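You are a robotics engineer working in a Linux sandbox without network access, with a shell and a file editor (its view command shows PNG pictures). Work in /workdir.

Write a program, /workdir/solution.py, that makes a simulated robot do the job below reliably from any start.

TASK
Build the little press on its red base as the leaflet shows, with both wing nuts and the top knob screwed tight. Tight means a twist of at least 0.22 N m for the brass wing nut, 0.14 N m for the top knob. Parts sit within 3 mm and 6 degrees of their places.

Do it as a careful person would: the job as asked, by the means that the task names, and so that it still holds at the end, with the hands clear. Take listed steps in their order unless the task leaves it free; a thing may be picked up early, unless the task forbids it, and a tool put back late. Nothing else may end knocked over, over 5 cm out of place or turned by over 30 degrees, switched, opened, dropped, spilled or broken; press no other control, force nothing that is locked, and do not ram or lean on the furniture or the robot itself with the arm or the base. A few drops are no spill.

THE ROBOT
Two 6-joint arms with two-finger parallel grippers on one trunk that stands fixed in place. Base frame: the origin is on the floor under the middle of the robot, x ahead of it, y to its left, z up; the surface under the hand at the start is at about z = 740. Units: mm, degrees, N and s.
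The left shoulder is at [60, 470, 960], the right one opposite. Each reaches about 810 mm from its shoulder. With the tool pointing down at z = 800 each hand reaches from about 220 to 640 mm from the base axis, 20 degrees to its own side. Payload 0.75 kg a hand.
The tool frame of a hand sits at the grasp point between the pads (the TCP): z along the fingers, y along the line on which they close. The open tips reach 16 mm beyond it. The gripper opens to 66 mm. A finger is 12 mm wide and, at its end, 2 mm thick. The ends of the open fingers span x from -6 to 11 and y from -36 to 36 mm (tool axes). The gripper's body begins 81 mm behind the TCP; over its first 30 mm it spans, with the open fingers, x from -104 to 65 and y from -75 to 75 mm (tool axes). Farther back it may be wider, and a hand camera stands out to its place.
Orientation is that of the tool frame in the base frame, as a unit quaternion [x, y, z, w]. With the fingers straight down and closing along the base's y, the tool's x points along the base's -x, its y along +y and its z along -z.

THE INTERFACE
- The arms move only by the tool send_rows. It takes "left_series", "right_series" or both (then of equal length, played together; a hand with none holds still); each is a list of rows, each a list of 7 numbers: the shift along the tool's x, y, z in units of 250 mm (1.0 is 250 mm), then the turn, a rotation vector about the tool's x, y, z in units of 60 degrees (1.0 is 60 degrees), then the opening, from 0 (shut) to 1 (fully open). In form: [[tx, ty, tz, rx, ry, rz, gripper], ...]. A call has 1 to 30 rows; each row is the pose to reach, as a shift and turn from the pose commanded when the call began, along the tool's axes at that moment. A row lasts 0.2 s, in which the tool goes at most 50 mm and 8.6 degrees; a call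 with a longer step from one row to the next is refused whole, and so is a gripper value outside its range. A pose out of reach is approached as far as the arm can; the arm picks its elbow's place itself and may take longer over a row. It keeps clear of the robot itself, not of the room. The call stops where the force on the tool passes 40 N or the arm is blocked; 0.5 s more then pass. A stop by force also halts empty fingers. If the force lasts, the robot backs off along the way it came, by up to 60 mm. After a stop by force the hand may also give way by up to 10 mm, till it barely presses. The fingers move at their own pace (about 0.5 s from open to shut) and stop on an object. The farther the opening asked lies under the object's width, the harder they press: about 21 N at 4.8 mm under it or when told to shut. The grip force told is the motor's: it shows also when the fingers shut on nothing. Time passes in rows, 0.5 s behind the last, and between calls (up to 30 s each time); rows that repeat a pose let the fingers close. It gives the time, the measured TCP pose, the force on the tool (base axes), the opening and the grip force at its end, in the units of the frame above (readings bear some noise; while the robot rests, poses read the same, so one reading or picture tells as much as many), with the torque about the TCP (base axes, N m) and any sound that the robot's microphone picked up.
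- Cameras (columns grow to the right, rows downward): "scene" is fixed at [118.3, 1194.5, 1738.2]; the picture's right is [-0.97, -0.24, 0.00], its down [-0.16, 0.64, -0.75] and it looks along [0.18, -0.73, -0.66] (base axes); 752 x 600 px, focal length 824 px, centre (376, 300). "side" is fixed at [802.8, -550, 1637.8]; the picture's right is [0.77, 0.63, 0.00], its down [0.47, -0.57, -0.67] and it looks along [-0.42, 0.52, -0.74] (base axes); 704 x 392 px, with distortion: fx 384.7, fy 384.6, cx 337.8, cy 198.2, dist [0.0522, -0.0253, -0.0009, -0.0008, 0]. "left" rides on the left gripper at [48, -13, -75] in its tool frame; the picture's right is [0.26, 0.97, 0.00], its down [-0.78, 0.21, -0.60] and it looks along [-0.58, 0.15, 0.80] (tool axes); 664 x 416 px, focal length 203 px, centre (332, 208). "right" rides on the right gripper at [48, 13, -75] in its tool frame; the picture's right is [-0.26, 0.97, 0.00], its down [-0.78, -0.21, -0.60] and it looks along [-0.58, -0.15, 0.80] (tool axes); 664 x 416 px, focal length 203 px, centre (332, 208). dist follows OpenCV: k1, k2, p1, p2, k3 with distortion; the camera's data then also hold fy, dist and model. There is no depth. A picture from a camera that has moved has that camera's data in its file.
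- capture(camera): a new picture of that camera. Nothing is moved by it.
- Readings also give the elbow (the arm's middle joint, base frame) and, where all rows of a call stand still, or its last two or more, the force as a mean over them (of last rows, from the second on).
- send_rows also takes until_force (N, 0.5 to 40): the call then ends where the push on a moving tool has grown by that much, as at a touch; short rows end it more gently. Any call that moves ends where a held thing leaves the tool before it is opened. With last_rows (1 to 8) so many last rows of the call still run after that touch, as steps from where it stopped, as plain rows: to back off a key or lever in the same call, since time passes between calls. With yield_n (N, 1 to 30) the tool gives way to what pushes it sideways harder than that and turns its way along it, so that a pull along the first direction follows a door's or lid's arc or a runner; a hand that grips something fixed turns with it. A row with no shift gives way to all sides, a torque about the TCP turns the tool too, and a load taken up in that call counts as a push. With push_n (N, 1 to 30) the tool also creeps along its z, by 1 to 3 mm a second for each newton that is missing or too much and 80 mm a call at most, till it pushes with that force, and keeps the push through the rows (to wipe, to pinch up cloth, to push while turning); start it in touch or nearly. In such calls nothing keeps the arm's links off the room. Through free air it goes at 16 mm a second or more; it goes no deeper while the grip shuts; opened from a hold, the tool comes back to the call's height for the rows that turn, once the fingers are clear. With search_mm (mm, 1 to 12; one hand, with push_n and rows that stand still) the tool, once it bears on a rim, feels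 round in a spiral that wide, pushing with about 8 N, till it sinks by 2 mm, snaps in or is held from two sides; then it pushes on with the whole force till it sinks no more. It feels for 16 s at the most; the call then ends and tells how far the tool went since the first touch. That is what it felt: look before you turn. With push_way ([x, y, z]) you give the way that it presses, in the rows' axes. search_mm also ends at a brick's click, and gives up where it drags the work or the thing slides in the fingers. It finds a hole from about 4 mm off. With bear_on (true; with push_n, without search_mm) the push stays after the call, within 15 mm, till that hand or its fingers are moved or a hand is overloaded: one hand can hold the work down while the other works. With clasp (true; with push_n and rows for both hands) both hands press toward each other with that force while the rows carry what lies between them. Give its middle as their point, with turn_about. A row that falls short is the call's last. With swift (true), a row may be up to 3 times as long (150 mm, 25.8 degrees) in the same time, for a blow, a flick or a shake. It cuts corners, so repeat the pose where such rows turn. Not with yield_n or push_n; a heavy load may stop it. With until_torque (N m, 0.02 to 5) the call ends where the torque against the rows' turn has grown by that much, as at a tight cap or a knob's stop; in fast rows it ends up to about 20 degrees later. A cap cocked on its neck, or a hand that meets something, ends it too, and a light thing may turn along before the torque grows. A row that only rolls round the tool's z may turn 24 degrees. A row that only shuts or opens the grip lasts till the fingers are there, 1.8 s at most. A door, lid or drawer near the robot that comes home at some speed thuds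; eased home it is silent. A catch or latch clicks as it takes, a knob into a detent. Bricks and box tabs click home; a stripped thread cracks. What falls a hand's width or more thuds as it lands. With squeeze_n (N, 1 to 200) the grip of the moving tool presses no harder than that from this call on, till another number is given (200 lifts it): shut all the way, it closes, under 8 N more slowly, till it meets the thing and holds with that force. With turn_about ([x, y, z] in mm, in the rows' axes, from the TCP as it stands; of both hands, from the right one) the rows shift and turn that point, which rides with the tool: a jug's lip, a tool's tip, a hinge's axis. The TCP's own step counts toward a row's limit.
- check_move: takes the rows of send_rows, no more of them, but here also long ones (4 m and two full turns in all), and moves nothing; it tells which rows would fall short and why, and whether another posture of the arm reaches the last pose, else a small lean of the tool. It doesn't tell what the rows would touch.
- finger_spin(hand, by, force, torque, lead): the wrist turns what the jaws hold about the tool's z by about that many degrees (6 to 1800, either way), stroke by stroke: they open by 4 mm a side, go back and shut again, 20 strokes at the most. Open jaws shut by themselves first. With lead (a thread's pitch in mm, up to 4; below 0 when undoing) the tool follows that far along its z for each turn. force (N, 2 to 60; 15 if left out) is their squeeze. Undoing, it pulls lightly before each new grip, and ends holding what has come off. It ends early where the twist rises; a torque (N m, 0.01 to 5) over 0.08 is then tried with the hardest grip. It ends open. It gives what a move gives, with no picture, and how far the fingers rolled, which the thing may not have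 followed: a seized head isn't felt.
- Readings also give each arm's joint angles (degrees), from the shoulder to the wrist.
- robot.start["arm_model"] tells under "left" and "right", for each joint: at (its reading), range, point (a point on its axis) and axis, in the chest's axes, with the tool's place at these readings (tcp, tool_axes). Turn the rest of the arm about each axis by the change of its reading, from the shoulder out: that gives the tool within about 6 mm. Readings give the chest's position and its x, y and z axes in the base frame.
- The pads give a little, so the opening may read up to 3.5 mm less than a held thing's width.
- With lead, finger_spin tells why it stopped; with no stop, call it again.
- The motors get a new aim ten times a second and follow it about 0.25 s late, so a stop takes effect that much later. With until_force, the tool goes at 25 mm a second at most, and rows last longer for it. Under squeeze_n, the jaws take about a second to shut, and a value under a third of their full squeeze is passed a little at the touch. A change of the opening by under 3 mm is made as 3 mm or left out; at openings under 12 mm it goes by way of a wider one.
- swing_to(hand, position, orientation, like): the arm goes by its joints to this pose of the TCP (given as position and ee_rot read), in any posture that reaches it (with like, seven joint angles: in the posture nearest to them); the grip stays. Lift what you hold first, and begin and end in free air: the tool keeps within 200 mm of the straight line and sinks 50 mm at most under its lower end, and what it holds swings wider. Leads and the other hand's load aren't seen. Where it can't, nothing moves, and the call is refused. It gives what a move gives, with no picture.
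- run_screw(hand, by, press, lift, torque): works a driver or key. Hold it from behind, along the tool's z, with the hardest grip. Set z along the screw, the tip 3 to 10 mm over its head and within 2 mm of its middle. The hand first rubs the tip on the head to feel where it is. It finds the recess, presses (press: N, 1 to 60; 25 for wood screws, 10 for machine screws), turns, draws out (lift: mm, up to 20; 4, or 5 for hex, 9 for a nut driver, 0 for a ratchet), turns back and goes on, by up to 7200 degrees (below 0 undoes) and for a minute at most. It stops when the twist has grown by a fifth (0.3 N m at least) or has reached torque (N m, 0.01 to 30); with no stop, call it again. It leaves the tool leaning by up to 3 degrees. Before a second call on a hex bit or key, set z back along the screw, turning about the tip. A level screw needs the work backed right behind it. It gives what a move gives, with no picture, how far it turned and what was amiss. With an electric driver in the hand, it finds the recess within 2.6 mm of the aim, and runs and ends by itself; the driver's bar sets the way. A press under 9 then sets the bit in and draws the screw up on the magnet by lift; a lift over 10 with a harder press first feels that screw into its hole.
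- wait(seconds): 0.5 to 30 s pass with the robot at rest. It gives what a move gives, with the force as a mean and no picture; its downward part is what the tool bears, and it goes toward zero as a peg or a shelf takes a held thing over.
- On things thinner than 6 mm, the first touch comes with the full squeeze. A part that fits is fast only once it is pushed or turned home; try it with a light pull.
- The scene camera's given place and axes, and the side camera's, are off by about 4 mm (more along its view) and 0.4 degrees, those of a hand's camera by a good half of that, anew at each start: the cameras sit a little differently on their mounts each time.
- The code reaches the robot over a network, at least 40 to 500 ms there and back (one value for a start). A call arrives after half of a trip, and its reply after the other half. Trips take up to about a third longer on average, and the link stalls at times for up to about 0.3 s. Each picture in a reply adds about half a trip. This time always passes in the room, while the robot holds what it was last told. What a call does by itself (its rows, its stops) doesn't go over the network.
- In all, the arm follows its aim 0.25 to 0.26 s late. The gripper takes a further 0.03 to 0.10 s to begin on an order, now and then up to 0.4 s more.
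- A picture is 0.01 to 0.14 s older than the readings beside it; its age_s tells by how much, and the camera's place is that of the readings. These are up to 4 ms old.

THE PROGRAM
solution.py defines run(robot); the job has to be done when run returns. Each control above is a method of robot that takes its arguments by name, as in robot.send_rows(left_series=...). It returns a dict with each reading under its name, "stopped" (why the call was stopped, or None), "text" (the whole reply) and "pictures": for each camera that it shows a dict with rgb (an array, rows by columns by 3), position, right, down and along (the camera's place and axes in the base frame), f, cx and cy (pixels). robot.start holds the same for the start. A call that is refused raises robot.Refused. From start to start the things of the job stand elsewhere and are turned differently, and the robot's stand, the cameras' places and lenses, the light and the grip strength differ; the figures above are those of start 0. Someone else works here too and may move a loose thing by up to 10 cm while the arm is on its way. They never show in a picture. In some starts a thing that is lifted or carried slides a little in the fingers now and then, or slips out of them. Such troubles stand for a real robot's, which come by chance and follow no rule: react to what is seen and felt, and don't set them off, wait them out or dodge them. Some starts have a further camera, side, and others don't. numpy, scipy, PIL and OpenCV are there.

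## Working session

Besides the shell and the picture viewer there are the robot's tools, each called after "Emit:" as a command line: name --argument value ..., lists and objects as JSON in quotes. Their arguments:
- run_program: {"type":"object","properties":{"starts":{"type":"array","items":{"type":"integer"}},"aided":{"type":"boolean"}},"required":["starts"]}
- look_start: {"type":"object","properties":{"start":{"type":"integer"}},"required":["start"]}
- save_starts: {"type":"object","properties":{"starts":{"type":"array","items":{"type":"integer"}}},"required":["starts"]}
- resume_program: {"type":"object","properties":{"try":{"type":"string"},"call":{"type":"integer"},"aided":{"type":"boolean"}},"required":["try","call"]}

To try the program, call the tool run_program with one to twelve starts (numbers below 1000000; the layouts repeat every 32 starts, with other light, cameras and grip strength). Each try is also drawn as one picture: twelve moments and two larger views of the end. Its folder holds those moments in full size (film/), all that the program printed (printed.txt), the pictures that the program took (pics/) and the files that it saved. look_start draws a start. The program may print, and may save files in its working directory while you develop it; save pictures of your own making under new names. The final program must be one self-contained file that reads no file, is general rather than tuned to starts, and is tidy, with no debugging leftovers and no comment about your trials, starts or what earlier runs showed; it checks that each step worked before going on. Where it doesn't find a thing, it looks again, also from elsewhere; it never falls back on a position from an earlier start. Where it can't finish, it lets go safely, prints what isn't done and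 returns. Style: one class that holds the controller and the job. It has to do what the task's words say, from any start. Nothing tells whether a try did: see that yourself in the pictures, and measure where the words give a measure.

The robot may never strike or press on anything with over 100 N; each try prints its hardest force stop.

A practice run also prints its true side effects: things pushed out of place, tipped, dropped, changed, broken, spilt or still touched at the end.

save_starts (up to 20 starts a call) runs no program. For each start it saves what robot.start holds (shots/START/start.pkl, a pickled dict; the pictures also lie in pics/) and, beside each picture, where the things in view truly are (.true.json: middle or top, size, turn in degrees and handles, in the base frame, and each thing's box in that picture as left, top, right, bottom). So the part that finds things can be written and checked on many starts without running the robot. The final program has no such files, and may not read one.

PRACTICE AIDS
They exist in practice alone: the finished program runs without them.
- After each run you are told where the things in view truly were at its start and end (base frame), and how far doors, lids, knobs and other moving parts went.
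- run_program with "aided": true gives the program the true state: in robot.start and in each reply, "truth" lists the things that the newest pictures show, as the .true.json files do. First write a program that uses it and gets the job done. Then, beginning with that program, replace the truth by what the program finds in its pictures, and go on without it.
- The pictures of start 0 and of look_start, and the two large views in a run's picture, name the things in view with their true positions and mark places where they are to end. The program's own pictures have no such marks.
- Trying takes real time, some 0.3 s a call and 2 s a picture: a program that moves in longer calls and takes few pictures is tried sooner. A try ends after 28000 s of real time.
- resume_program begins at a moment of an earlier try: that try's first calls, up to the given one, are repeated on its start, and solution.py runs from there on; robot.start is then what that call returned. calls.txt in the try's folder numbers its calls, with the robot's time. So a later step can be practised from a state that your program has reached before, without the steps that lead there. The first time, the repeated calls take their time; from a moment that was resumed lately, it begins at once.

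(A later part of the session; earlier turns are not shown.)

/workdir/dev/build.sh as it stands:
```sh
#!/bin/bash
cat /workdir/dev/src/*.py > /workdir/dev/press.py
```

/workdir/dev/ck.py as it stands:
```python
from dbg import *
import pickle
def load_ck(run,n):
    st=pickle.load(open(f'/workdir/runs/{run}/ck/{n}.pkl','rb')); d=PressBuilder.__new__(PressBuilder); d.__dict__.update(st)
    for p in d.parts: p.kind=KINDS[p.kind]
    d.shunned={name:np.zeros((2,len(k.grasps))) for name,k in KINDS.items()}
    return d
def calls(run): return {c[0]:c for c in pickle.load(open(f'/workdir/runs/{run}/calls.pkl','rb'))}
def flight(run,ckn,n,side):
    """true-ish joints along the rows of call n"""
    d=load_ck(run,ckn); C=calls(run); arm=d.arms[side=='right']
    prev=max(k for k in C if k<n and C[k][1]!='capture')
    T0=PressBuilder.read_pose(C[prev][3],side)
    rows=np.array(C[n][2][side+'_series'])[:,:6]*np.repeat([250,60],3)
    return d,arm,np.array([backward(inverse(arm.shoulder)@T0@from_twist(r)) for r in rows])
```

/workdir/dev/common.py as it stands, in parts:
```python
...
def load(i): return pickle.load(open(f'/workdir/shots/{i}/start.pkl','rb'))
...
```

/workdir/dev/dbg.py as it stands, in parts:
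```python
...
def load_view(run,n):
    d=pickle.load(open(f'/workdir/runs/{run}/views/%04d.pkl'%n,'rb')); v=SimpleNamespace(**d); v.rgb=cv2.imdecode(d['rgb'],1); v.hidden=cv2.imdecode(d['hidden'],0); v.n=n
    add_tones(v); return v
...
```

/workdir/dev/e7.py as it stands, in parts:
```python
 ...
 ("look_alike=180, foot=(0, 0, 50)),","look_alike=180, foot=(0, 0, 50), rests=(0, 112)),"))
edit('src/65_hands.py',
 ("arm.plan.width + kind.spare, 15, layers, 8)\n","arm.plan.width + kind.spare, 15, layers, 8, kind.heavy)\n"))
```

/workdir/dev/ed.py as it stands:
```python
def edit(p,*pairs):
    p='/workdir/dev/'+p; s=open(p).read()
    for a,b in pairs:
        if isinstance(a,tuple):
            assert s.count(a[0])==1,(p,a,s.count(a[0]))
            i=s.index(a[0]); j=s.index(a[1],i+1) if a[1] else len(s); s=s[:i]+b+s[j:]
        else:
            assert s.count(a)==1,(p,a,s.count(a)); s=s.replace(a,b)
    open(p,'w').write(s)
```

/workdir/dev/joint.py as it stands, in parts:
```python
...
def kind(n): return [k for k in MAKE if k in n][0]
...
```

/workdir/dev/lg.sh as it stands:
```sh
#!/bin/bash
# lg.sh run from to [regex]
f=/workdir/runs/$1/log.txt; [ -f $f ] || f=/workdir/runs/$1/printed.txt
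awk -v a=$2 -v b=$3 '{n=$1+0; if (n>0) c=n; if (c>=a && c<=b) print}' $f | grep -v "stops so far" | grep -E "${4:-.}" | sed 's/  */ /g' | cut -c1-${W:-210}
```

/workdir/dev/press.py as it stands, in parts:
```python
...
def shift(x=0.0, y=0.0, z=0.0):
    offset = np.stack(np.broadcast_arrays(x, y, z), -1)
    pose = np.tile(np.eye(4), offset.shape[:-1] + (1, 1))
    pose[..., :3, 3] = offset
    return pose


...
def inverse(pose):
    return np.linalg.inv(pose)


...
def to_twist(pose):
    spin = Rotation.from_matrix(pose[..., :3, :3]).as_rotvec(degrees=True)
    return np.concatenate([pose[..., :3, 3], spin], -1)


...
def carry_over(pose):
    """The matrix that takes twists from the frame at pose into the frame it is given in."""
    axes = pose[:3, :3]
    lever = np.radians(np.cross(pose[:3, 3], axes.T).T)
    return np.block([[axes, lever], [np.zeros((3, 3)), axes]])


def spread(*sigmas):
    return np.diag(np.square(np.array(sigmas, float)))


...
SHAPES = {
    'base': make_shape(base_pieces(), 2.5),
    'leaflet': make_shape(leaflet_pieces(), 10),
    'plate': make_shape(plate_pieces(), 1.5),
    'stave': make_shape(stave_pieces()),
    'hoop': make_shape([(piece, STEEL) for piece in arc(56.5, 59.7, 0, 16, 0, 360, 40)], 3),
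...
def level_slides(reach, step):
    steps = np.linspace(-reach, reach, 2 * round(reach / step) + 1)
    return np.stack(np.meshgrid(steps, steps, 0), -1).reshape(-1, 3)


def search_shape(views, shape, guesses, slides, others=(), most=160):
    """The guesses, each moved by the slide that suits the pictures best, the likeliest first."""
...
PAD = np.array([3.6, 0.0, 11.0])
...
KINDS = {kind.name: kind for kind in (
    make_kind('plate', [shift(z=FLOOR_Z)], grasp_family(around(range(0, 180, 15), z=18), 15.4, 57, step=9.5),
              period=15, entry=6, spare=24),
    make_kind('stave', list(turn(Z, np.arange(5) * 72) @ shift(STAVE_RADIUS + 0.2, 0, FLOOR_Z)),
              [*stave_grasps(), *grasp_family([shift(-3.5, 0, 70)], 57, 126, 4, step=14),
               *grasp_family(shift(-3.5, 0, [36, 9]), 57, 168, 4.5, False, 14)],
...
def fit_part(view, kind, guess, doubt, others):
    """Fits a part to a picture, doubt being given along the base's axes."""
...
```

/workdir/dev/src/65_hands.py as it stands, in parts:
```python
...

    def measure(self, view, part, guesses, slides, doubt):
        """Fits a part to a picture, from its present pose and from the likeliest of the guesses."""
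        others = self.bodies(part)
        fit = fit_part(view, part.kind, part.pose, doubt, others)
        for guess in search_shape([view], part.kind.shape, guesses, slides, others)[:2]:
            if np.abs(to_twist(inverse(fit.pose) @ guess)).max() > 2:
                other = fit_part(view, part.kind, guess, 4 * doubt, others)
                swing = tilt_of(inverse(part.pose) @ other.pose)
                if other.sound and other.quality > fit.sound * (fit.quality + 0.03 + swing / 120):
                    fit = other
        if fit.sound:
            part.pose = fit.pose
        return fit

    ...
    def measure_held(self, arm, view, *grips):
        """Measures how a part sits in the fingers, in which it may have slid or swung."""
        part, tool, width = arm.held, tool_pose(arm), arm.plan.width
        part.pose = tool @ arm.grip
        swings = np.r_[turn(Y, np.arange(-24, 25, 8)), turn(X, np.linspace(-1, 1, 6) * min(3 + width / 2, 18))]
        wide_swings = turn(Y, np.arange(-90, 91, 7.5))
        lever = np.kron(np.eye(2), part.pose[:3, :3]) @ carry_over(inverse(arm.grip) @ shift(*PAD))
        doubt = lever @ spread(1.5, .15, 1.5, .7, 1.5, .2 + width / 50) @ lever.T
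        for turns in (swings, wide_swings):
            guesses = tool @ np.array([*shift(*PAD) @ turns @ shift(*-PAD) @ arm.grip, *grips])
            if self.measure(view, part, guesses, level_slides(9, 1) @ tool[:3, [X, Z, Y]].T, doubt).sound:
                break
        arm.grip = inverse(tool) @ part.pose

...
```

```bash
cd /workdir/dev; cat > t85.py <<'EOF'
import os
os.environ['OMP_NUM_THREADS']='1'; os.environ['OPENBLAS_NUM_THREADS']='1'
from dbg import *
import sys,re
cv2.setNumThreads(1)
cnt={}; t0=time.process_time()
for run in sys.argv[1:]:
    log=open(f'/workdir/runs/{run}/log.txt').read().split('\n')
    for n in [int(l.split()[0]) for l in log if ' in hand' in l]:
        v=load_view(run,n)
        if not v.held: continue
        K=KINDS[v.held]; nm,before,pose,q=[f for f in v.fits if f[0]==v.held][-1]; cnt[nm]=cnt.get(nm,0)+1
        if q>.58 or q<.2: continue
        bodies=v.bodies[1:]; k=min((i for i,b in enumerate(bodies) if b[0]==nm),key=lambda i:np.linalg.norm((bodies[i][1]-pose)[:3,3]))
        others=[(SHAPES[b],T) for i,(b,T) in enumerate(v.bodies) if i!=k+1]
        G=np.abs(to_twist(v.grip@K.grasps)).sum(1).argmin(); w=K.widths[G]; grip=inverse(v.tool)@before
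        lever=np.kron(np.eye(2),before[:3,:3])@carry_over(inverse(grip)@shift(*PAD)); doubt=lever@spread(1.5,.15,1.5,.7,1.5,.2+w/50)@lever.T
        fits=[fit_part(v,K,v.tool@shift(x,0,z)@grip,doubt,others) for x in(-3,0,3) for z in(-3,0,3)]
        f=max(fits,key=lambda f:f.quality); T=lambda p:to_twist(shift(*-PAD)@inverse(v.tool)@p@K.grasps[G]@shift(*PAD)).round(1)
        if f.quality>q+.04: print(run,n,nm,'%.2f'%q,T(pose),'-> %.2f'%f.quality,T(f.pose),'hits',sum(g.quality>f.quality-.03 for g in fits))
print(cnt,time.process_time()-t0)
EOF
(python t85.py 031_start71 $(ls ../runs | grep 030_) > /tmp/r1.txt 2>&1 & python t85.py $(ls ../runs | grep 025_) > /tmp/r2.txt 2>&1; wait); cat /tmp/r1.txt /tmp/r2.txt
```

```text
031_start71 644 hoop 0.23 [-1.5  0.   0.2  0.1  0.7 -0.4] -> 0.50 [-2.6  0.   1.6  0.  -0.7 -0.4] hits 2
031_start71 647 hoop 0.31 [ -5.6  -0.2   6.4 -18.2  -0.   -0.8] -> 0.56 [-3.5  0.   2.7  0.4 -0.3  0.4] hits 2
030_start67 354 hoop 0.36 [ 0.3  0.   1.2  0.   2.3 -1.5] -> 0.64 [-3.3  0.   2.4  0.1 -0.   0.7] hits 2
030_start71 366 hoop 0.23 [-0.7  0.  -0.3 -0.   1.8 -0.6] -> 0.51 [-2.  -0.   1.5  0.5 -0.2 -0.9] hits 2
030_start76 326 stave 0.56 [-0.4 -0.   1.9  0.8 -0.4 -0.1] -> 0.62 [-1.6  0.   3.8  0.5  0.4  0. ] hits 3
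030_start77 316 stave 0.45 [-0.3 -0.2 -0.   0.9 -3.4  0.1] -> 0.50 [-2.5 -0.2 -1.   1.5 -2.7  1. ] hits 3
030_start77 403 hoop 0.44 [-4.4  0.5 -0.6  0.4  1.3  0.2] -> 0.55 [-3.1 -0.  -0.3  0.   0.1 -0.5] hits 1
030_start77 406 hoop 0.50 [-3.9  0.5 -0.4  0.6  1.2  0.8] -> 0.59 [-1.9  0.5 -0.2  0.5 -1.1 -0.3] hits 1
030_start77 408 hoop 0.53 [-3.4  0.6 -0.2  0.5  1.1  1.2] -> 0.61 [-1.6  0.5 -0.2  0.5 -1.   0. ] hits 1
030_start83 237 hoop 0.30 [-0.2  0.   2.3 -0.2  1.6 -0. ] -> 0.62 [-1.2  0.   3.3 -0.4 -0.5 -0.4] hits 2
{'stave': 204, 'hoop': 34, 'plate': 32, 'beam': 37, 'nut': 92, 'wheel': 26, 'knob': 28} 73.613979065
025_start39 715 wheel 0.31 [ 1.   0.   1.2 -1.4 -0.7  0.1] -> 0.49 [ 2.9  0.   1.6 -0.7 -2.8  0.1] hits 2
025_start45 348 nut 0.43 [ -0.3   0.2   1.  -17.8   0.4  -3.7] -> 0.47 [ -1.    0.2   3.3 -17.2   0.8  -2.6] hits 1
025_start46 252 stave 0.58 [ 7.  -0.1  1.4 -0.3  1.7  0.4] -> 0.66 [10.8 -0.3 -1.   0.9  2.7  0.1] hits 2
025_start46 254 stave 0.58 [10.7 -0.2 -0.   0.9  3.1  0.1] -> 0.62 [ 9.9 -0.2  2.8 -0.3  3.5 -0. ] hits 2
025_start48 94 stave 0.53 [-0.  -1.  -1.3 -0.2 -0.4  1. ] -> 0.60 [ 1.5 -1.  -0.9 -0.3 -2.   0.9] hits 4
025_start48 371 hoop 0.40 [ 1.  -0.   1.3  0.3  0.4  0.7] -> 0.49 [ 1.6  0.   3.9  1.5 -0.7  0.5] hits 2
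025_start48 374 hoop 0.57 [-0.   0.   2.8  0.7  0.1  1.1] -> 0.68 [-0.3 -0.   3.6  1.   0.1  1.1] hits 1
025_start49 213 stave 0.51 [-0.   0.   1.   0.3  0.6  0.3] -> 0.55 [ 0.3 -0.   0.1  0.1  1.4  0.3] hits 1
025_start49 738 wheel 0.27 [ 1.5 -0.1  1.8 -0.   0.4  0.1] -> 0.35 [ 1.1 -0.1  3.2 -0.4 -0.8  0. ] hits 1
025_start50 765 wheel 0.33 [ 2.1 -0.2  2.6  0.4 -1.   0.1] -> 0.39 [ 1.9 -0.1  3.8 -0.4 -1.2  0. ] hits 1
{'plate': 29, 'stave': 157, 'hoop': 37, 'beam': 32, 'nut': 92, 'wheel': 23, 'knob': 21} 78.662266647
```

```bash
cd /workdir/dev; python - <<'EOF'
from ed import edit
edit('src/65_hands.py',
(("    def measure(self, view, part, guesses","        for guess in search_shape([view], part.kind.shape"),
'''    def measure(self, view, part, guesses, slides, doubt, nearby=()):
        """Fits a part to a picture, from its present pose, from those nearby and from the likeliest of the guesses."""
        others = self.bodies(part)
        fit = fit_part(view, part.kind, part.pose, doubt, others)
        for guess in nearby if fit.quality < 0.6 else ():
            other = fit_part(view, part.kind, guess, doubt, others)
            if other.quality > fit.quality + 0.03:
                fit = other
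'''),
("""        for turns in (swings, wide_swings):
""","""        plane = tool[:3, [X, Z, Y]].T
        nearby = shift(*(level_slides(3, 3) @ plane).T) @ part.pose
        for turns in (swings, wide_swings):
"""),
("level_slides(9, 1) @ tool[:3, [X, Z, Y]].T, doubt).sound","level_slides(9, 1) @ plane, doubt, nearby).sound"))
EOF
./build.sh;  R="031_start71 030_start71 030_start67 030_start83"; python t83.py /tmp/new.pkl $R; python - <<'EOF'
import pickle,numpy as np
np.set_printoptions(suppress=True,precision=1,linewidth=200)
a,b=(pickle.load(open(f'/tmp/{n}.pkl','rb')) for n in('old','new'))
for k in b:
    if np.abs(a[k][2]-b[k][2]).max()>1 or b[k][1]<.36: print(k,a[k][0],'%.2f'%a[k][1],a[k][2],'-> %.2f'%b[k][1],b[k][2])
EOF
timeout 500 python mock.py 14 nut wheel knob | tail -3
```

```text
145 53.042802449
('031_start71', 402) stave 0.71 [-4.3  0.1  1.5  0.8  3.1 -0.3] -> 0.73 [-3.2 -0.1  0.9  0.4  2.  -0.4]
('031_start71', 583) stave 0.48 [ 0.8  0.   1.4 -0.3 -0.1  0.2] -> 0.51 [ 0.2 -0.   2.8 -0.2 -0.4  0.5]
('031_start71', 644) hoop 0.23 [-1.2 -0.  -0.5 -0.1 -0.4 -0. ] -> 0.50 [-2.6  0.   1.6  0.  -0.7 -0.4]
('031_start71', 647) hoop 0.31 [ -5.2  -0.2   6.2 -18.4   0.1  -1.2] -> 0.31 [ -5.2  -0.2   6.2 -18.4   0.1  -1.2]
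('030_start71', 366) hoop 0.30 [-1.1  0.1 -2.5  6.4  0.3 -0. ] -> 0.50 [-1.5  0.   1.   0.2 -0.6 -1.4]
('030_start71', 817) wheel 0.35 [ 3.2  0.   4.  -1.4 -3.   0.5] -> 0.31 [ 3.8  0.   4.9 -0.5 -1.1  0.1]
('030_start67', 59) stave 0.44 [ 1.2  0.1 -0.  -0.9 -1.6  0. ] -> 0.53 [ 1.8  0.5 -1.6 -2.2 -3.  -0.8]
('030_start67', 354) hoop 0.36 [ 0.3  0.   1.2  0.   2.3 -1.5] -> 0.63 [-2.   0.1  2.  -0.1 -0.2 -0.4]
('030_start83', 237) hoop 0.31 [ 0.2 -0.1  3.3 -0.6 -7.1 -0. ] -> 0.62 [-1.2  0.   3.3 -0.4 -0.5 -0.4]
('030_start83', 315) nut 0.79 [-1.  -0.5 -1.9 -2.3 -0.8 -1.2] -> 0.74 [-1.2 -0.1 -1.6  0.3 -0.3  0.1]
('030_start83', 508) nut 0.66 [ 1.9  0.1 -0.3 -2.9  1.2 -1.9] -> 0.65 [ 1.7  0.2 -0.2 -5.3 -0.3 -3.1]
('030_start83', 511) nut 0.65 [ 1.8  0.1 -0.6 -7.4  0.1 -5. ] -> 0.70 [  2.1   0.1  -1.4 -12.9   0.2  -7.1]
The press is built.
```

Emit:
run_program --starts '[96,98,99,101,103,105,107,108,110,112]' --aided true

```text
start 96: the program ran to its end; ended at 1339 s after 805 calls; force stops 0; side effects: none; picture: runs/032_start96/film.png
truly, at the start (base frame, mm): drain plate middle [471.0, 288.0, 753.0], turned -15.0 degrees; stave panel middle [270.0, 28.0, 780.0], turned -128.0 degrees; stave panel middle [517.0, 142.0, 780.0], turned -66.0 degrees; stave panel middle [296.0, 545.0, 780.0], turned 10.0 degrees; stave panel middle [285.0, 105.0, 780.0], turned -111.0 degrees; stave panel middle [258.0, 379.0, 780.0], turned 150.0 degrees; press hoop middle [361.0, -326.0, 748.0], turned -128.0 degrees; press beam middle [602.0, -274.0, 797.0], turned -86.0 degrees; hand wheel middle [476.0, -106.0, 746.0], turned 157.0 degrees; brass wing nut middle [377.0, -133.0, 749.0], turned 135.0 degrees; brass wing nut middle [549.0, 5.0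, 749.0], turned -129.0 degrees; top knob middle [515.0, -244.0, 751.0], turned 50.0 degrees
truly, at the end (base frame, mm): drain plate middle [410.0, 49.0, 767.0], turned -48.0 degrees; stave panel middle [425.0, 95.0, 794.0], turned 72.0 degrees; stave panel middle [372.0, 22.0, 794.0], turned -144.0 degrees; stave panel middle [425.0, 5.0, 794.0], turned -71.0 degrees; stave panel middle [458.0, 49.0, 794.0], turned -1.0 degrees; stave panel middle [372.0, 79.0, 794.0], turned 143.0 degrees; press hoop middle [411.0, 50.0, 820.0], turned -166.0 degrees; press beam middle [411.0, 50.0, 871.0], turned -90.0 degrees; hand wheel middle [410.0, 50.0, 916.0], turned -178.0 degrees; brass wing nut middle [410.0, 138.0, 897.0], turned 42.0 degrees; brass wing nut middle [410.0, -38.0, 897.0], turned -158.0 degrees; top knob middle [411.0, 50.0, 933.0], turned 53.0 degrees
The press is built.

start 98: the program ran to its end; ended at 1468 s after 1004 calls; force stops 0; side effects: none; picture: runs/032_start98/film.png
truly, at the start (base frame, mm): drain plate middle [536.0, 360.0, 753.0], turned -14.0 degrees; stave panel middle [598.0, 115.0, 780.0], turned -53.0 degrees; stave panel middle [514.0, 226.0, 780.0], turned -134.0 degrees; stave panel middle [434.0, 336.0, 780.0], turned 130.0 degrees; stave panel middle [584.0, -65.0, 780.0], turned 66.0 degrees; stave panel middle [306.0, 382.0, 780.0], turned 40.0 degrees; press hoop middle [364.0, -329.0, 748.0], turned -100.0 degrees; press beam middle [706.0, -339.0, 797.0], turned 37.0 degrees; hand wheel middle [530.0, -299.0, 746.0], turned -98.0 degrees; brass wing nut middle [328.0, 107.0, 749.0], turned 127.0 degrees; brass wing nut middle [479.0, -216.0, 749.0], turned 11.0 degrees; top knob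 middle [480.0, -405.0, 751.0], turned -171.0 degrees
truly, at the end (base frame, mm): drain plate middle [460.0, 0.0, 767.0], turned -32.0 degrees; stave panel middle [422.0, 28.0, 794.0], turned 144.0 degrees; stave panel middle [476.0, -45.0, 794.0], turned -72.0 degrees; stave panel middle [508.0, -1.0, 794.0], turned 0.0 degrees; stave panel middle [422.0, -29.0, 794.0], turned -144.0 degrees; stave panel middle [475.0, 45.0, 794.0], turned 72.0 degrees; press hoop middle [461.0, 0.0, 820.0], turned -22.0 degrees; press beam middle [461.0, 1.0, 871.0], turned 90.0 degrees; hand wheel middle [460.0, 0.0, 916.0], turned -91.0 degrees; brass wing nut middle [460.0, 88.0, 897.0], turned -140.0 degrees; brass wing nut middle [460.0, -88.0, 897.0], turned 131.0 degrees; top knob middle [461.0, 1.0, 933.0], turned -8.0 degrees
nut: it slipped out of the fingers
The press is built.

start 99: the program ran to its end; ended at 1678 s after 1027 calls; force stops 0; side effects: none; picture: runs/032_start99/film.png
truly, at the start (base frame, mm): drain plate middle [686.0, 212.0, 753.0], turned 134.0 degrees; stave panel middle [606.0, -13.0, 780.0], turned -174.0 degrees; stave panel middle [313.0, 292.0, 780.0], turned 167.0 degrees; stave panel middle [430.0, 310.0, 780.0], turned -67.0 degrees; stave panel middle [531.0, 69.0, 780.0], turned -46.0 degrees; stave panel middle [550.0, 170.0, 780.0], turned 46.0 degrees; press hoop middle [352.0, -294.0, 748.0], turned -71.0 degrees; press beam middle [619.0, -276.0, 797.0], turned -92.0 degrees; hand wheel middle [497.0, -363.0, 746.0], turned -176.0 degrees; brass wing nut middle [549.0, -21.0, 749.0], turned -97.0 degrees; brass wing nut middle [320.0, -122.0, 749.0], turned -47.0 degrees; top knob middle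 [510.0, -473.0, 751.0], turned -22.0 degrees
truly, at the end (base frame, mm): drain plate middle [460.0, -51.0, 767.0], turned 150.0 degrees; stave panel middle [507.0, -50.0, 794.0], turned -1.0 degrees; stave panel middle [421.0, -79.0, 794.0], turned -144.0 degrees; stave panel middle [475.0, -95.0, 794.0], turned -72.0 degrees; stave panel middle [422.0, -23.0, 794.0], turned 143.0 degrees; stave panel middle [476.0, -5.0, 794.0], turned 72.0 degrees; press hoop middle [461.0, -50.0, 820.0], turned -46.0 degrees; press beam middle [461.0, -49.0, 871.0], turned -90.0 degrees; hand wheel middle [461.0, -49.0, 916.0], turned -87.0 degrees; brass wing nut middle [460.0, -138.0, 897.0], turned -53.0 degrees; brass wing nut middle [460.0, 38.0, 897.0], turned -135.0 degrees; top knob middle [461.0, -49.0, 933.0], turned 25.0 degrees
stave: out of reach
stave: it is not where it was
nut: the grip missed
The press is built.

start 101: the program ran to its end; ended at 1794 s after 894 calls; force stops 0; side effects: none; picture: runs/032_start101/film.png
truly, at the start (base frame, mm): drain plate middle [673.0, 314.0, 753.0], turned 46.0 degrees; stave panel middle [647.0, 148.0, 780.0], turned 41.0 degrees; stave panel middle [524.0, 130.0, 780.0], turned -117.0 degrees; stave panel middle [410.0, 101.0, 780.0], turned -37.0 degrees; stave panel middle [459.0, 258.0, 780.0], turned -129.0 degrees; stave panel middle [291.0, 42.0, 780.0], turned -25.0 degrees; press hoop middle [602.0, -348.0, 748.0], turned -34.0 degrees; press beam middle [602.0, -120.0, 797.0], turned 62.0 degrees; hand wheel middle [392.0, -238.0, 746.0], turned 147.0 degrees; brass wing nut middle [347.0, 71.0, 749.0], turned -84.0 degrees; brass wing nut middle [577.0, 52.0, 749.0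], turned 115.0 degrees; top knob middle [487.0, -370.0, 751.0], turned 104.0 degrees
truly, at the end (base frame, mm): drain plate middle [460.0, -50.0, 767.0], turned 17.0 degrees; stave panel middle [475.0, -5.0, 794.0], turned 72.0 degrees; stave panel middle [421.0, -78.0, 794.0], turned -143.0 degrees; stave panel middle [476.0, -95.0, 794.0], turned -71.0 degrees; stave panel middle [422.0, -21.0, 794.0], turned 144.0 degrees; stave panel middle [508.0, -49.0, 794.0], turned 0.0 degrees; press hoop middle [460.0, -50.0, 820.0], turned -15.0 degrees; press beam middle [461.0, -49.0, 871.0], turned -90.0 degrees; hand wheel middle [461.0, -50.0, 916.0], turned 87.0 degrees; brass wing nut middle [460.0, 38.0, 897.0], turned -141.0 degrees; brass wing nut middle [460.0, -138.0, 897.0], turned -64.0 degrees; top knob middle [461.0, -49.0, 933.0], turned 178.0 degrees
beam: it is not where it was
The press is built.

start 103: the program ran to its end; ended at 1704 s after 956 calls; force stops 0; side effects: none; picture: runs/032_start103/film.png
truly, at the start (base frame, mm): drain plate middle [619.0, 96.0, 753.0], turned -164.0 degrees; stave panel middle [324.0, 5.0, 780.0], turned 124.0 degrees; stave panel middle [591.0, 209.0, 780.0], turned 92.0 degrees; stave panel middle [465.0, 353.0, 780.0], turned 172.0 degrees; stave panel middle [473.0, 134.0, 780.0], turned 38.0 degrees; stave panel middle [406.0, 233.0, 780.0], turned 108.0 degrees; press hoop middle [341.0, -213.0, 748.0], turned 93.0 degrees; press beam middle [599.0, -331.0, 797.0], turned 14.0 degrees; hand wheel middle [632.0, -37.0, 746.0], turned 129.0 degrees; brass wing nut middle [315.0, 104.0, 749.0], turned 152.0 degrees; brass wing nut middle [586.0, -180.0, 749.0], turned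 140.0 degrees; top knob middle [654.0, -200.0, 751.0], turned 72.0 degrees
truly, at the end (base frame, mm): drain plate middle [461.0, 0.0, 767.0], turned 169.0 degrees; stave panel middle [422.0, -29.0, 794.0], turned -144.0 degrees; stave panel middle [508.0, -1.0, 794.0], turned 1.0 degrees; stave panel middle [476.0, -45.0, 794.0], turned -71.0 degrees; stave panel middle [422.0, 28.0, 794.0], turned 144.0 degrees; stave panel middle [475.0, 45.0, 794.0], turned 71.0 degrees; press hoop middle [460.0, -1.0, 820.0], turned 156.0 degrees; press beam middle [461.0, 0.0, 871.0], turned 90.0 degrees; hand wheel middle [461.0, 0.0, 916.0], turned 179.0 degrees; brass wing nut middle [460.0, 88.0, 897.0], turned 49.0 degrees; brass wing nut middle [460.0, -88.0, 897.0], turned 130.0 degrees; top knob middle [461.0, 0.0, 933.0], turned 132.0 degrees
The press is built.

start 105: the program ran to its end; ended at 1415 s after 826 calls; force stops 0; side effects: none; picture: runs/032_start105/film.png
truly, at the start (base frame, mm): drain plate middle [642.0, 204.0, 753.0], turned 112.0 degrees; stave panel middle [343.0, 302.0, 780.0], turned 120.0 degrees; stave panel middle [381.0, 93.0, 780.0], turned -118.0 degrees; stave panel middle [504.0, 370.0, 780.0], turned -87.0 degrees; stave panel middle [574.0, -24.0, 780.0], turned 42.0 degrees; stave panel middle [305.0, 401.0, 780.0], turned 91.0 degrees; press hoop middle [315.0, -307.0, 748.0], turned -101.0 degrees; press beam middle [540.0, -205.0, 797.0], turned -167.0 degrees; hand wheel middle [399.0, -546.0, 746.0], turned 105.0 degrees; brass wing nut middle [600.0, -313.0, 749.0], turned 172.0 degrees; brass wing nut middle [551.0, -471.0, 749.0], turned 139.0 degrees; top knob middle [537.0, -380.0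, 751.0], turned 41.0 degrees
truly, at the end (base frame, mm): stave panel middle [458.0, -51.0, 794.0], turned 0.0 degrees; stave panel middle [425.0, -95.0, 794.0], turned -72.0 degrees; stave panel middle [372.0, -79.0, 794.0], turned -144.0 degrees; stave panel middle [372.0, -21.0, 794.0], turned 144.0 degrees; stave panel middle [426.0, -5.0, 794.0], turned 72.0 degrees; press hoop middle [410.0, -50.0, 820.0], turned -104.0 degrees; press beam middle [411.0, -50.0, 871.0], turned -90.0 degrees; hand wheel middle [410.0, -50.0, 916.0], turned -175.0 degrees; brass wing nut middle [410.0, -138.0, 897.0], turned 127.0 degrees; brass wing nut middle [410.0, 38.0, 897.0], turned -150.0 degrees; top knob middle [411.0, -50.0, 933.0], turned 117.0 degrees
wheel: the hand does not come to rest in its place
The press is built.

start 107: the program ran to its end; ended at 1405 s after 905 calls; force stops 0; side effects: none; picture: runs/032_start107/film.png
truly, at the start (base frame, mm): drain plate middle [579.0, -182.0, 753.0], turned 51.0 degrees; stave panel middle [429.0, 220.0, 780.0], turned -170.0 degrees; stave panel middle [354.0, 44.0, 780.0], turned 127.0 degrees; stave panel middle [359.0, 305.0, 780.0], turned 118.0 degrees; stave panel middle [544.0, 10.0, 780.0], turned -132.0 degrees; stave panel middle [612.0, 118.0, 780.0], turned 155.0 degrees; press hoop middle [342.0, -361.0, 748.0], turned 99.0 degrees; press beam middle [530.0, -434.0, 797.0], turned 59.0 degrees; hand wheel middle [540.0, -622.0, 746.0], turned 23.0 degrees; brass wing nut middle [284.0, -206.0, 749.0], turned -171.0 degrees; brass wing nut middle [470.0, -260.0, 749.0], turned -148.0 degrees; top knob middle [385.0, -670.0, 751.0], turned 176.0 degrees
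truly, at the end (base frame, mm): stave panel middle [458.0, -150.0, 794.0], turned 0.0 degrees; stave panel middle [425.0, -196.0, 794.0], turned -72.0 degrees; stave panel middle [372.0, -179.0, 794.0], turned -144.0 degrees; stave panel middle [425.0, -105.0, 794.0], turned 72.0 degrees; stave panel middle [371.0, -122.0, 794.0], turned 144.0 degrees; press hoop middle [410.0, -150.0, 820.0], turned 121.0 degrees; press beam middle [411.0, -150.0, 871.0], turned 90.0 degrees; hand wheel middle [411.0, -150.0, 916.0], turned 87.0 degrees; brass wing nut middle [410.0, -62.0, 897.0], turned 6.0 degrees; brass wing nut middle [410.0, -238.0, 897.0], turned 125.0 degrees; top knob middle [411.0, -150.0, 933.0], turned -79.0 degrees; scrap tray middle [420.0, 800.0, 754.0], turned -90.0 degrees
nut: it slipped out of the fingers
The press is built.

start 108: the program ran to its end; ended at 1557 s after 948 calls; force stops 0; side effects: none; picture: runs/032_start108/film.png
truly, at the start (base frame, mm): drain plate middle [467.0, 395.0, 753.0], turned -115.0 degrees; stave panel middle [322.0, 551.0, 780.0], turned -107.0 degrees; stave panel middle [363.0, 371.0, 780.0], turned 86.0 degrees; stave panel middle [328.0, 162.0, 780.0], turned 50.0 degrees; stave panel middle [532.0, 43.0, 780.0], turned 99.0 degrees; stave panel middle [530.0, 250.0, 780.0], turned -130.0 degrees; press hoop middle [387.0, -198.0, 748.0], turned -84.0 degrees; press beam middle [646.0, -242.0, 797.0], turned -144.0 degrees; hand wheel middle [376.0, -415.0, 746.0], turned 113.0 degrees; brass wing nut middle [387.0, -312.0, 749.0], turned -38.0 degrees; brass wing nut middle [616.0, 37.0, 749.0], turned 27.0 degrees; top knob middle [364.0, -8.0, 751.0], turned -47.0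 degrees
truly, at the end (base frame, mm): stave panel middle [421.0, 72.0, 794.0], turned -144.0 degrees; stave panel middle [508.0, 99.0, 794.0], turned 0.0 degrees; stave panel middle [422.0, 129.0, 794.0], turned 144.0 degrees; stave panel middle [476.0, 146.0, 794.0], turned 72.0 degrees; stave panel middle [476.0, 54.0, 794.0], turned -71.0 degrees; press hoop middle [460.0, 100.0, 820.0], turned 20.0 degrees; press beam middle [459.0, 99.0, 871.0], turned 90.0 degrees; hand wheel middle [460.0, 100.0, 916.0], turned 91.0 degrees; brass wing nut middle [460.0, 12.0, 897.0], turned -143.0 degrees; brass wing nut middle [460.0, 188.0, 897.0], turned 49.0 degrees; top knob middle [459.0, 99.0, 933.0], turned -30.0 degrees
beam: it slipped out of the fingers
nut: the grip missed
The press is built.

start 110: the program ran to its end; ended at 703 s after 295 calls; force stops 0; side effects: none; picture: runs/032_start110/film.png
truly, at the start (base frame, mm): drain plate middle [688.0, 270.0, 753.0], turned -48.0 degrees; stave panel middle [473.0, 270.0, 780.0], turned -78.0 degrees; stave panel middle [370.0, 359.0, 780.0], turned -11.0 degrees; stave panel middle [468.0, 203.0, 780.0], turned -75.0 degrees; stave panel middle [425.0, 475.0, 780.0], turned -160.0 degrees; stave panel middle [636.0, 129.0, 780.0], turned -29.0 degrees; press hoop middle [390.0, -281.0, 748.0], turned 163.0 degrees; press beam middle [628.0, -57.0, 797.0], turned -158.0 degrees; hand wheel middle [581.0, -320.0, 746.0], turned 65.0 degrees; brass wing nut middle [443.0, 122.0, 749.0], turned -90.0 degrees; brass wing nut middle [380.0, 7.0, 749.0], turned -88.0 degrees; top knob middle [401.0, -79.0, 751.0], turned 55.0 degrees
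truly, at the end (base frame, mm): drain plate middle [511.0, 0.0, 767.0], turned -19.0 degrees; stave panel middle [473.0, 270.0, 780.0], turned -78.0 degrees; stave panel middle [370.0, 359.0, 780.0], turned -11.0 degrees; stave panel middle [475.0, 208.0, 780.0], turned -89.0 degrees; stave panel middle [423.0, 171.0, 750.0], turned 126.0 degrees; stave panel middle [636.0, 129.0, 780.0], turned -29.0 degrees; press hoop middle [390.0, -281.0, 748.0], turned 163.0 degrees; press beam middle [628.0, -57.0, 797.0], turned -158.0 degrees; hand wheel middle [581.0, -320.0, 746.0], turned 65.0 degrees; brass wing nut middle [444.0, 124.0, 749.0], turned -95.0 degrees; brass wing nut middle [380.0, 7.0, 749.0], turned -88.0 degrees; top knob middle [401.0, -79.0, 751.0], turned 55.0 degrees
stave: out of reach
stave: it is not where it was
stave: the hand does not come to rest in its place
stave: out of reach
stave: it is not where it was
stave: it is not where it was
Not done: stave, hoop, beam, nut, wheel, knob

start 112: the program ran to its end; ended at 1394 s after 940 calls; force stops 0; side effects: none; picture: runs/032_start112/film.png
truly, at the start (base frame, mm): drain plate middle [629.0, 181.0, 753.0], turned -86.0 degrees; stave panel middle [479.0, 501.0, 780.0], turned -98.0 degrees; stave panel middle [366.0, 400.0, 780.0], turned -34.0 degrees; stave panel middle [346.0, 161.0, 780.0], turned -103.0 degrees; stave panel middle [652.0, 496.0, 780.0], turned 121.0 degrees; stave panel middle [701.0, 322.0, 780.0], turned 29.0 degrees; press hoop middle [436.0, -187.0, 748.0], turned 87.0 degrees; press beam middle [774.0, -270.0, 797.0], turned -7.0 degrees; hand wheel middle [584.0, -208.0, 746.0], turned 63.0 degrees; brass wing nut middle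 [396.0, -460.0, 749.0], turned 3.0 degrees; brass wing nut middle [620.0, -32.0, 749.0], turned -75.0 degrees; top knob middle [530.0, -342.0, 751.0], turned 32.0 degrees
truly, at the end (base frame, mm): drain plate middle [511.0, 50.0, 767.0], turned -39.0 degrees; stave panel middle [558.0, 50.0, 794.0], turned -1.0 degrees; stave panel middle [526.0, 4.0, 794.0], turned -72.0 degrees; stave panel middle [471.0, 21.0, 794.0], turned -144.0 degrees; stave panel middle [471.0, 79.0, 794.0], turned 144.0 degrees; stave panel middle [526.0, 95.0, 794.0], turned 72.0 degrees; press hoop middle [510.0, 50.0, 820.0], turned 127.0 degrees; press beam middle [509.0, 51.0, 871.0], turned -90.0 degrees; hand wheel middle [510.0, 51.0, 916.0], turned -1.0 degrees; brass wing nut middle [510.0, 138.0, 897.0], turned -128.0 degrees; brass wing nut middle [510.0, -38.0, 897.0], turned -47.0 degrees; top knob middle [509.0, 51.0, 933.0], turned 27.0 degrees
hoop: the grip missed
The press is built.
```

```bash
cd /workdir/dev; W=190 ./lg.sh 032_start110 70 300 'pick_up|!!|place miss|in hand|STOP|lower|new |settle|fit stave' | head -90
```

```text
76 198s lower (0.3 0.6 9.4|2) (0.4 0.4 6.7|2) (0.4 -0.9 5.9|4) (0.8 -1.3 4.8|3) (-0.8 -0.8 1.6|3) (-1.0 -0.5 0.4|6) (-0.6 -0.8 0.2|7) [-0.4 0.1 0.1]
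80 201s > pick_up stave left cost 12.0 seat 0 lean 56 55 w57 [423.7 468.3 739.8 y-161 t0] -> [562.5 -5.9 754.0 y0 t0] cpu 1
83 211s fit stave q0.59 w122 [424.5 466.7 739.7 y-159 t1] moved [-0.2 1.8 -0.1 0. 0.8 1.6] true [425 475 780] y-160 t0 z[740 820]
85 216s fit stave q0.53 w216 [423.3 467.2 740.0 y-160 t2] moved [ 0.9 -0.9 0.3 0.5 1.3 -0.9] true [425 475 780] y-160 t0 z[740 820]
85 216s < pick_up False
85 216s > pick_up stave left cost 12.0 seat 0 lean 54 55 w57 [423.3 467.2 740.0 y-160 t2] -> [562.5 -5.9 754.0 y0 t0] cpu 1
87 220s fit stave q0.59 w109 [425.1 466.5 739.7 y-159 t1] moved [-1.4 1.3 -0.4 -0.2 -0.9 0.9] true [425 475 780] y-160 t0 z[740 820]
89 222s fit stave q0.55 w198 [425.1 466.0 739.4 y-159 t1] moved [ 0.1 -0.4 -0.5 0.2 -0.4 -0.1] true [425 475 780] y-160 t0 z[740 820]
92 226s settle S(1.5 -0.8 6.5) (-0.2 -1.2 2.5|3) (0.3 -0.2 0.3|3) [-0.5 0.1 -0.2] elbow 67
95 228s fit stave q0.63 w144 [421.7 465.3 756.2 y-159 t1] moved [ 2.7 1.3 -1.4 1.2 -0.5 -1.2] true [424 474 798] y-160 t0 z[758 838]
95 228s in hand [-0.3 -0. 2.7 0.4 0.4 1.6]
95 228s < pick_up True
98 232s fit stave q0.65 w150 [422.4 465.1 855.1 y-160 t1] moved [ 0.3 -0.4 -0.6 -0.3 0.1 -0.3] true [425 473 898] y-160 t0 z[857 938]
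98 232s in hand [-0.6 -0. 3.4 -0. 0.3 1.6]
98 232s place miss [ 140.1 -471. -101.1] [ 0.4 1.3 159.5] elbow 64
102 247s !! hover out of reach
102 247s !! fit_in out of reach
105 256s fit stave q0.54 w144 [337.6 252.7 1008.1 y101 t60] moved [ 0.1 0.5 -0.1 0.3 0.2 0. ] true [ 318 278 1033] y98 t62 z[ 998 1069]
105 256s in hand [-0.5 -0.1 3.8 0.2 0.1 1.8]
115 280s lower (-83.4 -110.5 327.7|-7) (-84.4 -106.9 328.4|0) (-85.0 -111.4 328.2|1) (-86.2 -113.6 326.6|1) (-87.1 -115.6 324.9|0) (-87.3 -118.6 324.0|-1) (-87.2 -122.1 324.1|2) [-37.8 14.9 
138 330s new stave [479.3 197.9 740.1 y-89 t0] true [475 208 780] y-89 t0 z[740 820]
138 330s new stave [402.0 195.3 750.9 y115 t88] true [423 171 750] y126 t90 z[740 759]
138 330s > pick_up stave left cost 15.2 seat 0 lean 56 55 w57 [479.3 197.9 740.1 y-89 t0] -> [562.5 -5.9 754.0 y0 t0] cpu 0
140 341s fit stave q0.00 w0 [479.3 197.9 740.1 y-89 t0] moved [-0. -0. 0. 0. -0. 0.] true [475 208 780] y-89 t0 z[740 820]
140 341s !! pick_up it is not where it was
162 380s new stave [402.4 195.8 750.9 y129 t88] true [423 171 750] y126 t90 z[740 759]
162 380s new stave [478.7 198.1 740.1 y-89 t0] true [475 208 780] y-89 t0 z[740 820]
162 380s new nut [446.9 126.1 748.8 y-98 t90] true [444 124 749] y-95 t91 z[734 764]
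162 380s > pick_up stave left cost 15.2 seat 0 lean 55 55 w57 [478.7 198.1 740.1 y-89 t0] -> [562.5 -5.9 754.0 y0 t0] cpu 1
164 407s fit stave q0.68 w92 [465.0 207.1 740.2 y-89 t2] moved [ -9.2 -13.6 0.1 -0.8 1.8 0.6] true [475 208 780] y-89 t0 z[740 820]
166 411s fit stave q0.66 w56 [469.1 210.2 741.6 y-88 t2] moved [-3.1 4.1 1.3 -0.5 -0.1 0.6] true [475 208 780] y-89 t0 z[740 820]
168 416s fit stave q0.81 w48 [469.7 210.0 741.6 y-88 t3] moved [ 0.2 0.6 0.1 -0.5 0.2 -0.1] true [475 208 780] y-89 t0 z[740 820]
171 423s fit stave q0.56 w155 [465.5 207.7 740.5 y-89 t1] moved [ 2.2 -4.3 -1.2 0.8 -2.2 -0.9] true [475 208 780] y-89 t0 z[740 820]
173 427s fit stave q0.54 w178 [465.6 207.1 740.5 y-89 t2] moved [ 0.6 0.1 -0. -0.8 -0.6 0.2] true [475 208 780] y-89 t0 z[740 820]
175 431s fit stave q0.63 w151 [467.3 205.0 740.6 y-89 t3] moved [ 2.2 1.7 0.1 -0.7 1. -0. ] true [475 208 780] y-89 t0 z[740 820]
175 431s < pick_up False
175 431s > pick_up stave left cost 17.7 seat None lean 7 10 w8 [467.3 205.0 740.6 y-89 t3] -> [462.8 342.8 740.0 y-72 t0] cpu 1
177 438s fit stave q0.72 w119 [466.4 206.8 740.1 y-89 t2] moved [-1.9 -0.9 -0.5 0.8 0.3 0.3] true [475 208 780] y-89 t0 z[740 820]
179 442s fit stave q0.56 w81 [466.7 206.8 739.9 y-89 t1] moved [ 0. 0.3 -0.2 0.3 -0. -0.5] true [475 208 780] y-89 t0 z[740 820]
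193 481s settle S(1.9 31.4 45.0) S(3.6 31.6 46.0) S(7.5 30.0 48.7) S(8.4 30.8 48.6) S(9.4 32.9 46.9) S(10.0 34.0 45.0) S(10.5 35.4 48.1) S(11.5 36.8 50.1) S(10.4 37.2 53.4) S(8.4 39.9 56.3) 
193 481s !! pick_up the hand does not come to rest in its place
215 514s new beam [615.4 -52.2 736.2 y21 t2] true [628 -57 797] y-158 t0 z[740 855]
215 514s new stave [467.7 269.6 740.4 y-78 t1] true [473 270 780] y-78 t0 z[740 820]
215 514s new stave [364.9 362.4 739.9 y-12 t1] true [370 359 780] y-11 t0 z[740 820]
215 514s new nut [386.4 11.5 753.2 y-82 t114] true [380 7 749] y-88 t90 z[740 758]
215 514s > pick_up stave left cost 14.4 seat 0 lean 55 55 w57 [466.7 206.8 739.9 y-89 t1] -> [562.5 -5.9 754.0 y0 t0] cpu 0
217 537s fit stave q0.67 w218 [467.5 206.9 740.2 y-89 t2] moved [-0.1 0.8 0.3 0.2 0.4 -0.2] true [475 208 780] y-89 t0 z[740 820]
220 545s fit stave q0.67 w253 [468.1 207.9 740.4 y-89 t2] moved [-1. 0.7 0.2 -0.2 -0.1 0.4] true [475 208 780] y-89 t0 z[740 820]
226 564s settle S(-89.9 -109.6 149.6) S(-110.6 -133.3 199.3) S(-209.4 -152.0 252.4) [ 63. -31.8 -113.7] elbow 90
226 564s !! pick_up out of reach
248 604s new stave [476.4 262.2 739.9 y-79 t0] true [473 270 780] y-78 t0 z[740 820]
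248 604s new stave [376.0 351.0 739.8 y-11 t0] true [370 359 780] y-11 t0 z[740 820]
248 604s new stave [478.6 198.3 740.0 y-89 t0] true [475 208 780] y-89 t0 z[740 820]
248 604s new nut [458.2 118.2 748.5 y-93 t92] true [444 124 749] y-95 t91 z[734 764]
248 604s new nut [394.0 1.4 748.3 y-90 t90] true [380 7 749] y-88 t90 z[740 758]
248 604s > pick_up stave left cost 17.7 seat 0 lean 55 55 w57 [478.6 198.3 740.0 y-89 t0] -> [562.5 -5.9 754.0 y0 t0] cpu 0
250 621s fit stave q0.00 w0 [478.6 198.3 740.0 y-89 t0] moved [ 0. 0. 0. -0. 0. -0.] true [475 208 780] y-89 t0 z[740 820]
250 621s !! pick_up it is not where it was
271 650s new stave [620.1 135.9 740.0 y-29 t0] true [636 129 780] y-29 t0 z[740 820]
271 650s new stave [641.4 120.3 739.9 y-28 t0] true [636 129 780] y-29 t0 z[740 820]
271 650s > pick_up stave left cost 18.0 seat None lean 9 10 w8 [376.0 351.0 739.8 y-11 t0] -> [413.7 64.1 740.0 y0 t0] cpu 1
273 666s fit stave q0.00 w0 [376.0 351.0 739.8 y-11 t0] moved [ 0. 0. 0. 0. -0. 0.] true [370 359 780] y-11 t0 z[740 820]
273 666s !! pick_up it is not where it was
295 702s new stave [402.3 195.8 750.8 y131 t88] true [423 171 750] y126 t90 z[740 759]
295 702s new stave [483.0 209.2 820.0 y-70 t175] true [475 208 780] y-89 t0 z[740 820]
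295 702s new nut [458.9 116.4 748.7 y-91 t92] true [444 124 749] y-95 t91 z[734 764]
```

```bash
cd /workdir/dev; cat t61.py | head -20; python t61.py 032_start110 94 106 left | cut -c1-260; python - <<'EOF'
from ck import *
C=calls('032_start110')
for c in (C.values() if isinstance(C,dict) else C):
    if 95<=c[0]<=103: print(c[0],c[1],len(c[2].get('left_series',[])),len(c[2].get('right_series',[])),c[3].get('time_s'),c[3].get('left_joint angles'),c[3].get('stopped'))
EOF
```

```text
from ck import *
import sys
run=sys.argv[1]; C=calls(run); side=sys.argv[4]
sh=shift(60,470*(1 if side=='left' else -1),960)
for n in range(int(sys.argv[2]),int(sys.argv[3])):
    _,name,kw,r=C[n]
    if name=='capture' or side+'_series' not in kw: continue
    T=PressBuilder.read_pose(r,side); q=backward(inverse(sh)@T); F=np.array(r[side+'_contact_force']); M=np.array(r[side+'_ft_torque'])
    up,fo,to=sh@np.array(link_poses(q)); wr=(fo@FOREARM)[:3,3]; pa=(fo@turn(Z,q[3]))[:3,Y]
    tau=[(M+np.cross((T[:3,3]-p)/1000,F))@a for p,a in ((sh[:3,3],np.array([0,0,1])),(sh[:3,3],up[:3,Y]),(fo[:3,3],up[:3,Y]),(wr,fo[:3,Z]),(wr,pa))]
    print(n,len(kw[side+'_series']),q.round(1),'F',F.round(),'|%d|'%np.linalg.norm(F),'tau',np.round(tau,1),(r['stopped'] or '')[:18], T[:3,3].round())
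94 2 [  7.4  52.7  67.3 -12.3 113.9 -14.7] F [17.  2. -9.] |19| tau [ 0.5  0.9 -3.8  0.  -3.8]  [437. 480. 830.]
96 30 [  7.4  43.5  64.7 -14.1 125.6 -18.4] F [ 4.  0. -7.] |8| tau [ 0.1  2.4 -0.1  0.2 -1.8]  [437. 479. 929.]
97 14 [  7.4  43.3  64.6 -14.1 125.6 -17.8] F [ 6. -0. -5.] |7| tau [-0.1  1.9 -0.4 -0.1 -1.5]  [438. 479. 930.]
99 30 [  -5.   -17.5  118.4  -26.4   43.8 -174.8] F [-9.  1. -4.] |9| tau [-0.4  0.9  3.8  0.4  2.1]  [ 433.  376. 1058.]
100 30 [  -4.9  -17.2  118.1  -26.1   43.8 -175.3] F [-9.  2. -4.] |9| tau [-0.3  0.8  3.7  0.4  1.9]  [ 435.  377. 1058.]
101 30 [ 12.5  -3.2 143.9 -94.5  53.9  48.4] F [ 2. -1.  5.] |5| tau [-0.2 -1.5 -1.7 -0.5  0.4]  [405. 382. 948.]
102 3 [ 13.5  -0.9 144.9 -97.6  56.2  52. ] F [ 2. -0.  4.] |4| tau [ 0.1 -1.2 -1.6 -0.4  0.2]  [405. 383. 941.]
103 24 [-53.3 -50.8 123.9  30.   94.6 112.1] F [ 3. -2.  5.] |5| tau [-0.4 -0.3 -2.   0.4 -1.2]  [ 216.  427. 1113.]
104 26 [-47.2 -17.8 109.7  15.1  82.1   4.8] F [-6.  5. -5.] |9| tau [ 0.3  1.1  3.6 -0.2  2. ]  [ 293.  295. 1062.]
95 capture 0 0 None None None
96 send_rows 30 0 230.8 [-7.4, 43.6, 0.0, 64.7, 14.2, 125.5, 18.4] None
97 send_rows 14 0 231.8 [-7.4, 43.4, 0.0, 64.7, 14.1, 125.5, 17.8] None
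98 capture 0 0 None None None
99 send_rows 30 0 237.5 [5.0, -17.4, 0.0, 118.4, 26.6, 43.8, 174.6] None
100 send_rows 30 0 238.4 [5.0, -17.0, 0.0, 118.0, 26.1, 43.8, 175.3] None
101 send_rows 30 0 245.2 [-12.5, -3.0, 0.0, 143.8, 94.5, 53.9, -48.5] None
102 send_rows 3 0 246.6 [-13.5, -0.8, 0.0, 144.7, 97.5, 56.2, -52.0] None
103 send_rows 24 0 252.1 [53.3, -50.7, 0.0, 123.9, 149.9, -94.5, 67.9] None
```

```bash
cd /workdir/dev; grep -h "TEXT" ../runs/032_*/log.txt | cut -c1-260 | head; grep -c TEXT ../runs/03[02]_*/log.txt | tr '\n' ' '; sed -n 94,104p ../runs/032_start110/calls.txt | cut -c1-300; python - <<'EOF'
from ck import *
C=calls('032_start110')
print({k:v for k,v in C[96][3].items() if not k.startswith('right') and k!='truth'})
print(np.array(C[96][2]['left_series']).round(2)[:,:6]*np.repeat([250,60],3))
EOF
```

```text
117 283s    TEXT ['heard: thud, thud']
../runs/030_start66/log.txt:0 ../runs/030_start67/log.txt:0 ../runs/030_start71/log.txt:1 ../runs/030_start76/log.txt:0 ../runs/030_start77/log.txt:0 ../runs/030_start78/log.txt:0 ../runs/030_start80/log.txt:0 ../runs/030_start81/log.txt:0 ../runs/030_start82/log.txt:0 ../runs/030_start83/log.txt:0 ../runs/032_start101/log.txt:0 ../runs/032_start103/log.txt:0 ../runs/032_start105/log.txt:0 ../runs/032_start107/log.txt:0 ../runs/032_start108/log.txt:0 ../runs/032_start110/log.txt:1 ../runs/032_start112/log.txt:0 ../runs/032_start96/log.txt:0 ../runs/032_start98/log.txt:0 ../runs/032_start99/log.txt:0 94 228.2 s send_rows
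95 228.5 s capture
96 230.8 s send_rows
97 231.8 s send_rows
98 232.0 s capture
99 237.5 s send_rows
100 238.4 s send_rows
101 245.2 s send_rows
102 246.6 s send_rows
103 252.1 s send_rows
104 256.2 s send_rows
{'stopped': None, 'time_s': 230.8, 'left_position': [437.3, 478.6, 929.2], 'left_ee_rot': [-0.179, 0.867, -0.078, -0.458], 'left_contact_force': [4.0, 0.3, -7.2], 'left_ft_torque': [0.05, -0.13, 0.01], 'left_finger_gap': 59.4, 'left_grasp_force': 26.7, 'left_joint angles': [-7.4, 43.6, 0.0, 64.7, 14.2, 125.5, 18.4], 'left_elbow': [307.9, 502.0, 1135.9], 'left hand out of reach, approached as far as the arm can': 'row 6 (row 6: joint 5 at its end (1 is at the shoulder); short by 6.0 mm and 0.0 degrees)', "left joints allow a turn about the tool's z of": [190.0, -150.0], 'chest position': [0.1, -0.1, 960.0], 'chest axes': [[1.0, 0.0, 0.0], [0.0, 1.0, 0.0], [0.0, 0.0, 1.0]]}
[[   5.    -0.    -5.     0.    -0.     0. ]
 [  17.5   -0.   -15.     0.    -0.     0. ]
 [  35.    -0.   -27.5    0.    -0.     0. ]
 [  52.5   -0.   -42.5    0.    -0.     0. ]
 [  72.5    0.   -55.     0.    -0.6    0. ]
 [  85.     2.5  -62.5    0.    -0.6    0. ]
 [  90.     2.5  -65.     0.    -0.6    0.6]
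 [  87.5   -2.5  -65.    -1.2   -1.8    2.4]
 [  85.   -12.5  -62.5   -3.6   -4.8    6. ]
 [  77.5  -25.   -62.5   -7.8   -8.4   11.4]
 [  72.5  -37.5  -60.   -11.4  -12.    17.4]
 [  67.5  -50.   -60.   -15.6  -15.    22.8]
 [  65.   -62.5  -60.   -20.4  -18.    28.8]
 [  60.   -75.   -62.5  -25.2  -20.4   34.2]
 [  57.5  -90.   -65.   -30.   -22.8   40.2]
 [  57.5 -102.5  -67.5  -34.8  -25.2   45.6]
 [  55.  -117.5  -70.   -40.2  -27.    51. ]
 [  57.5 -132.5  -72.5  -45.   -28.2   57. ]
 [  57.5 -147.5  -75.   -51.   -30.    62.4]
 [  60.  -165.   -77.5  -56.4  -30.6   67.8]
 [  62.5 -180.   -80.   -62.4  -31.8   72.6]
 [  67.5 -197.5  -82.5  -68.4  -32.4   78. ]
 [  75.  -215.   -85.   -74.4  -32.4   82.8]
 [  82.5 -235.   -87.5  -81.   -32.4   87.6]
 [  90.  -252.5  -87.5  -87.6  -32.4   92.4]
 [ 100.  -272.5  -90.   -94.2  -31.8   96.6]
 [ 110.  -290.   -90.  -101.4  -31.2  100.2]
 [ 122.5 -310.   -87.5 -108.6  -30.   103.8]
 [ 137.5 -330.   -85.  -115.8  -28.2  107.4]
 [ 152.5 -347.5  -82.5 -123.6  -26.4  109.8]]
```

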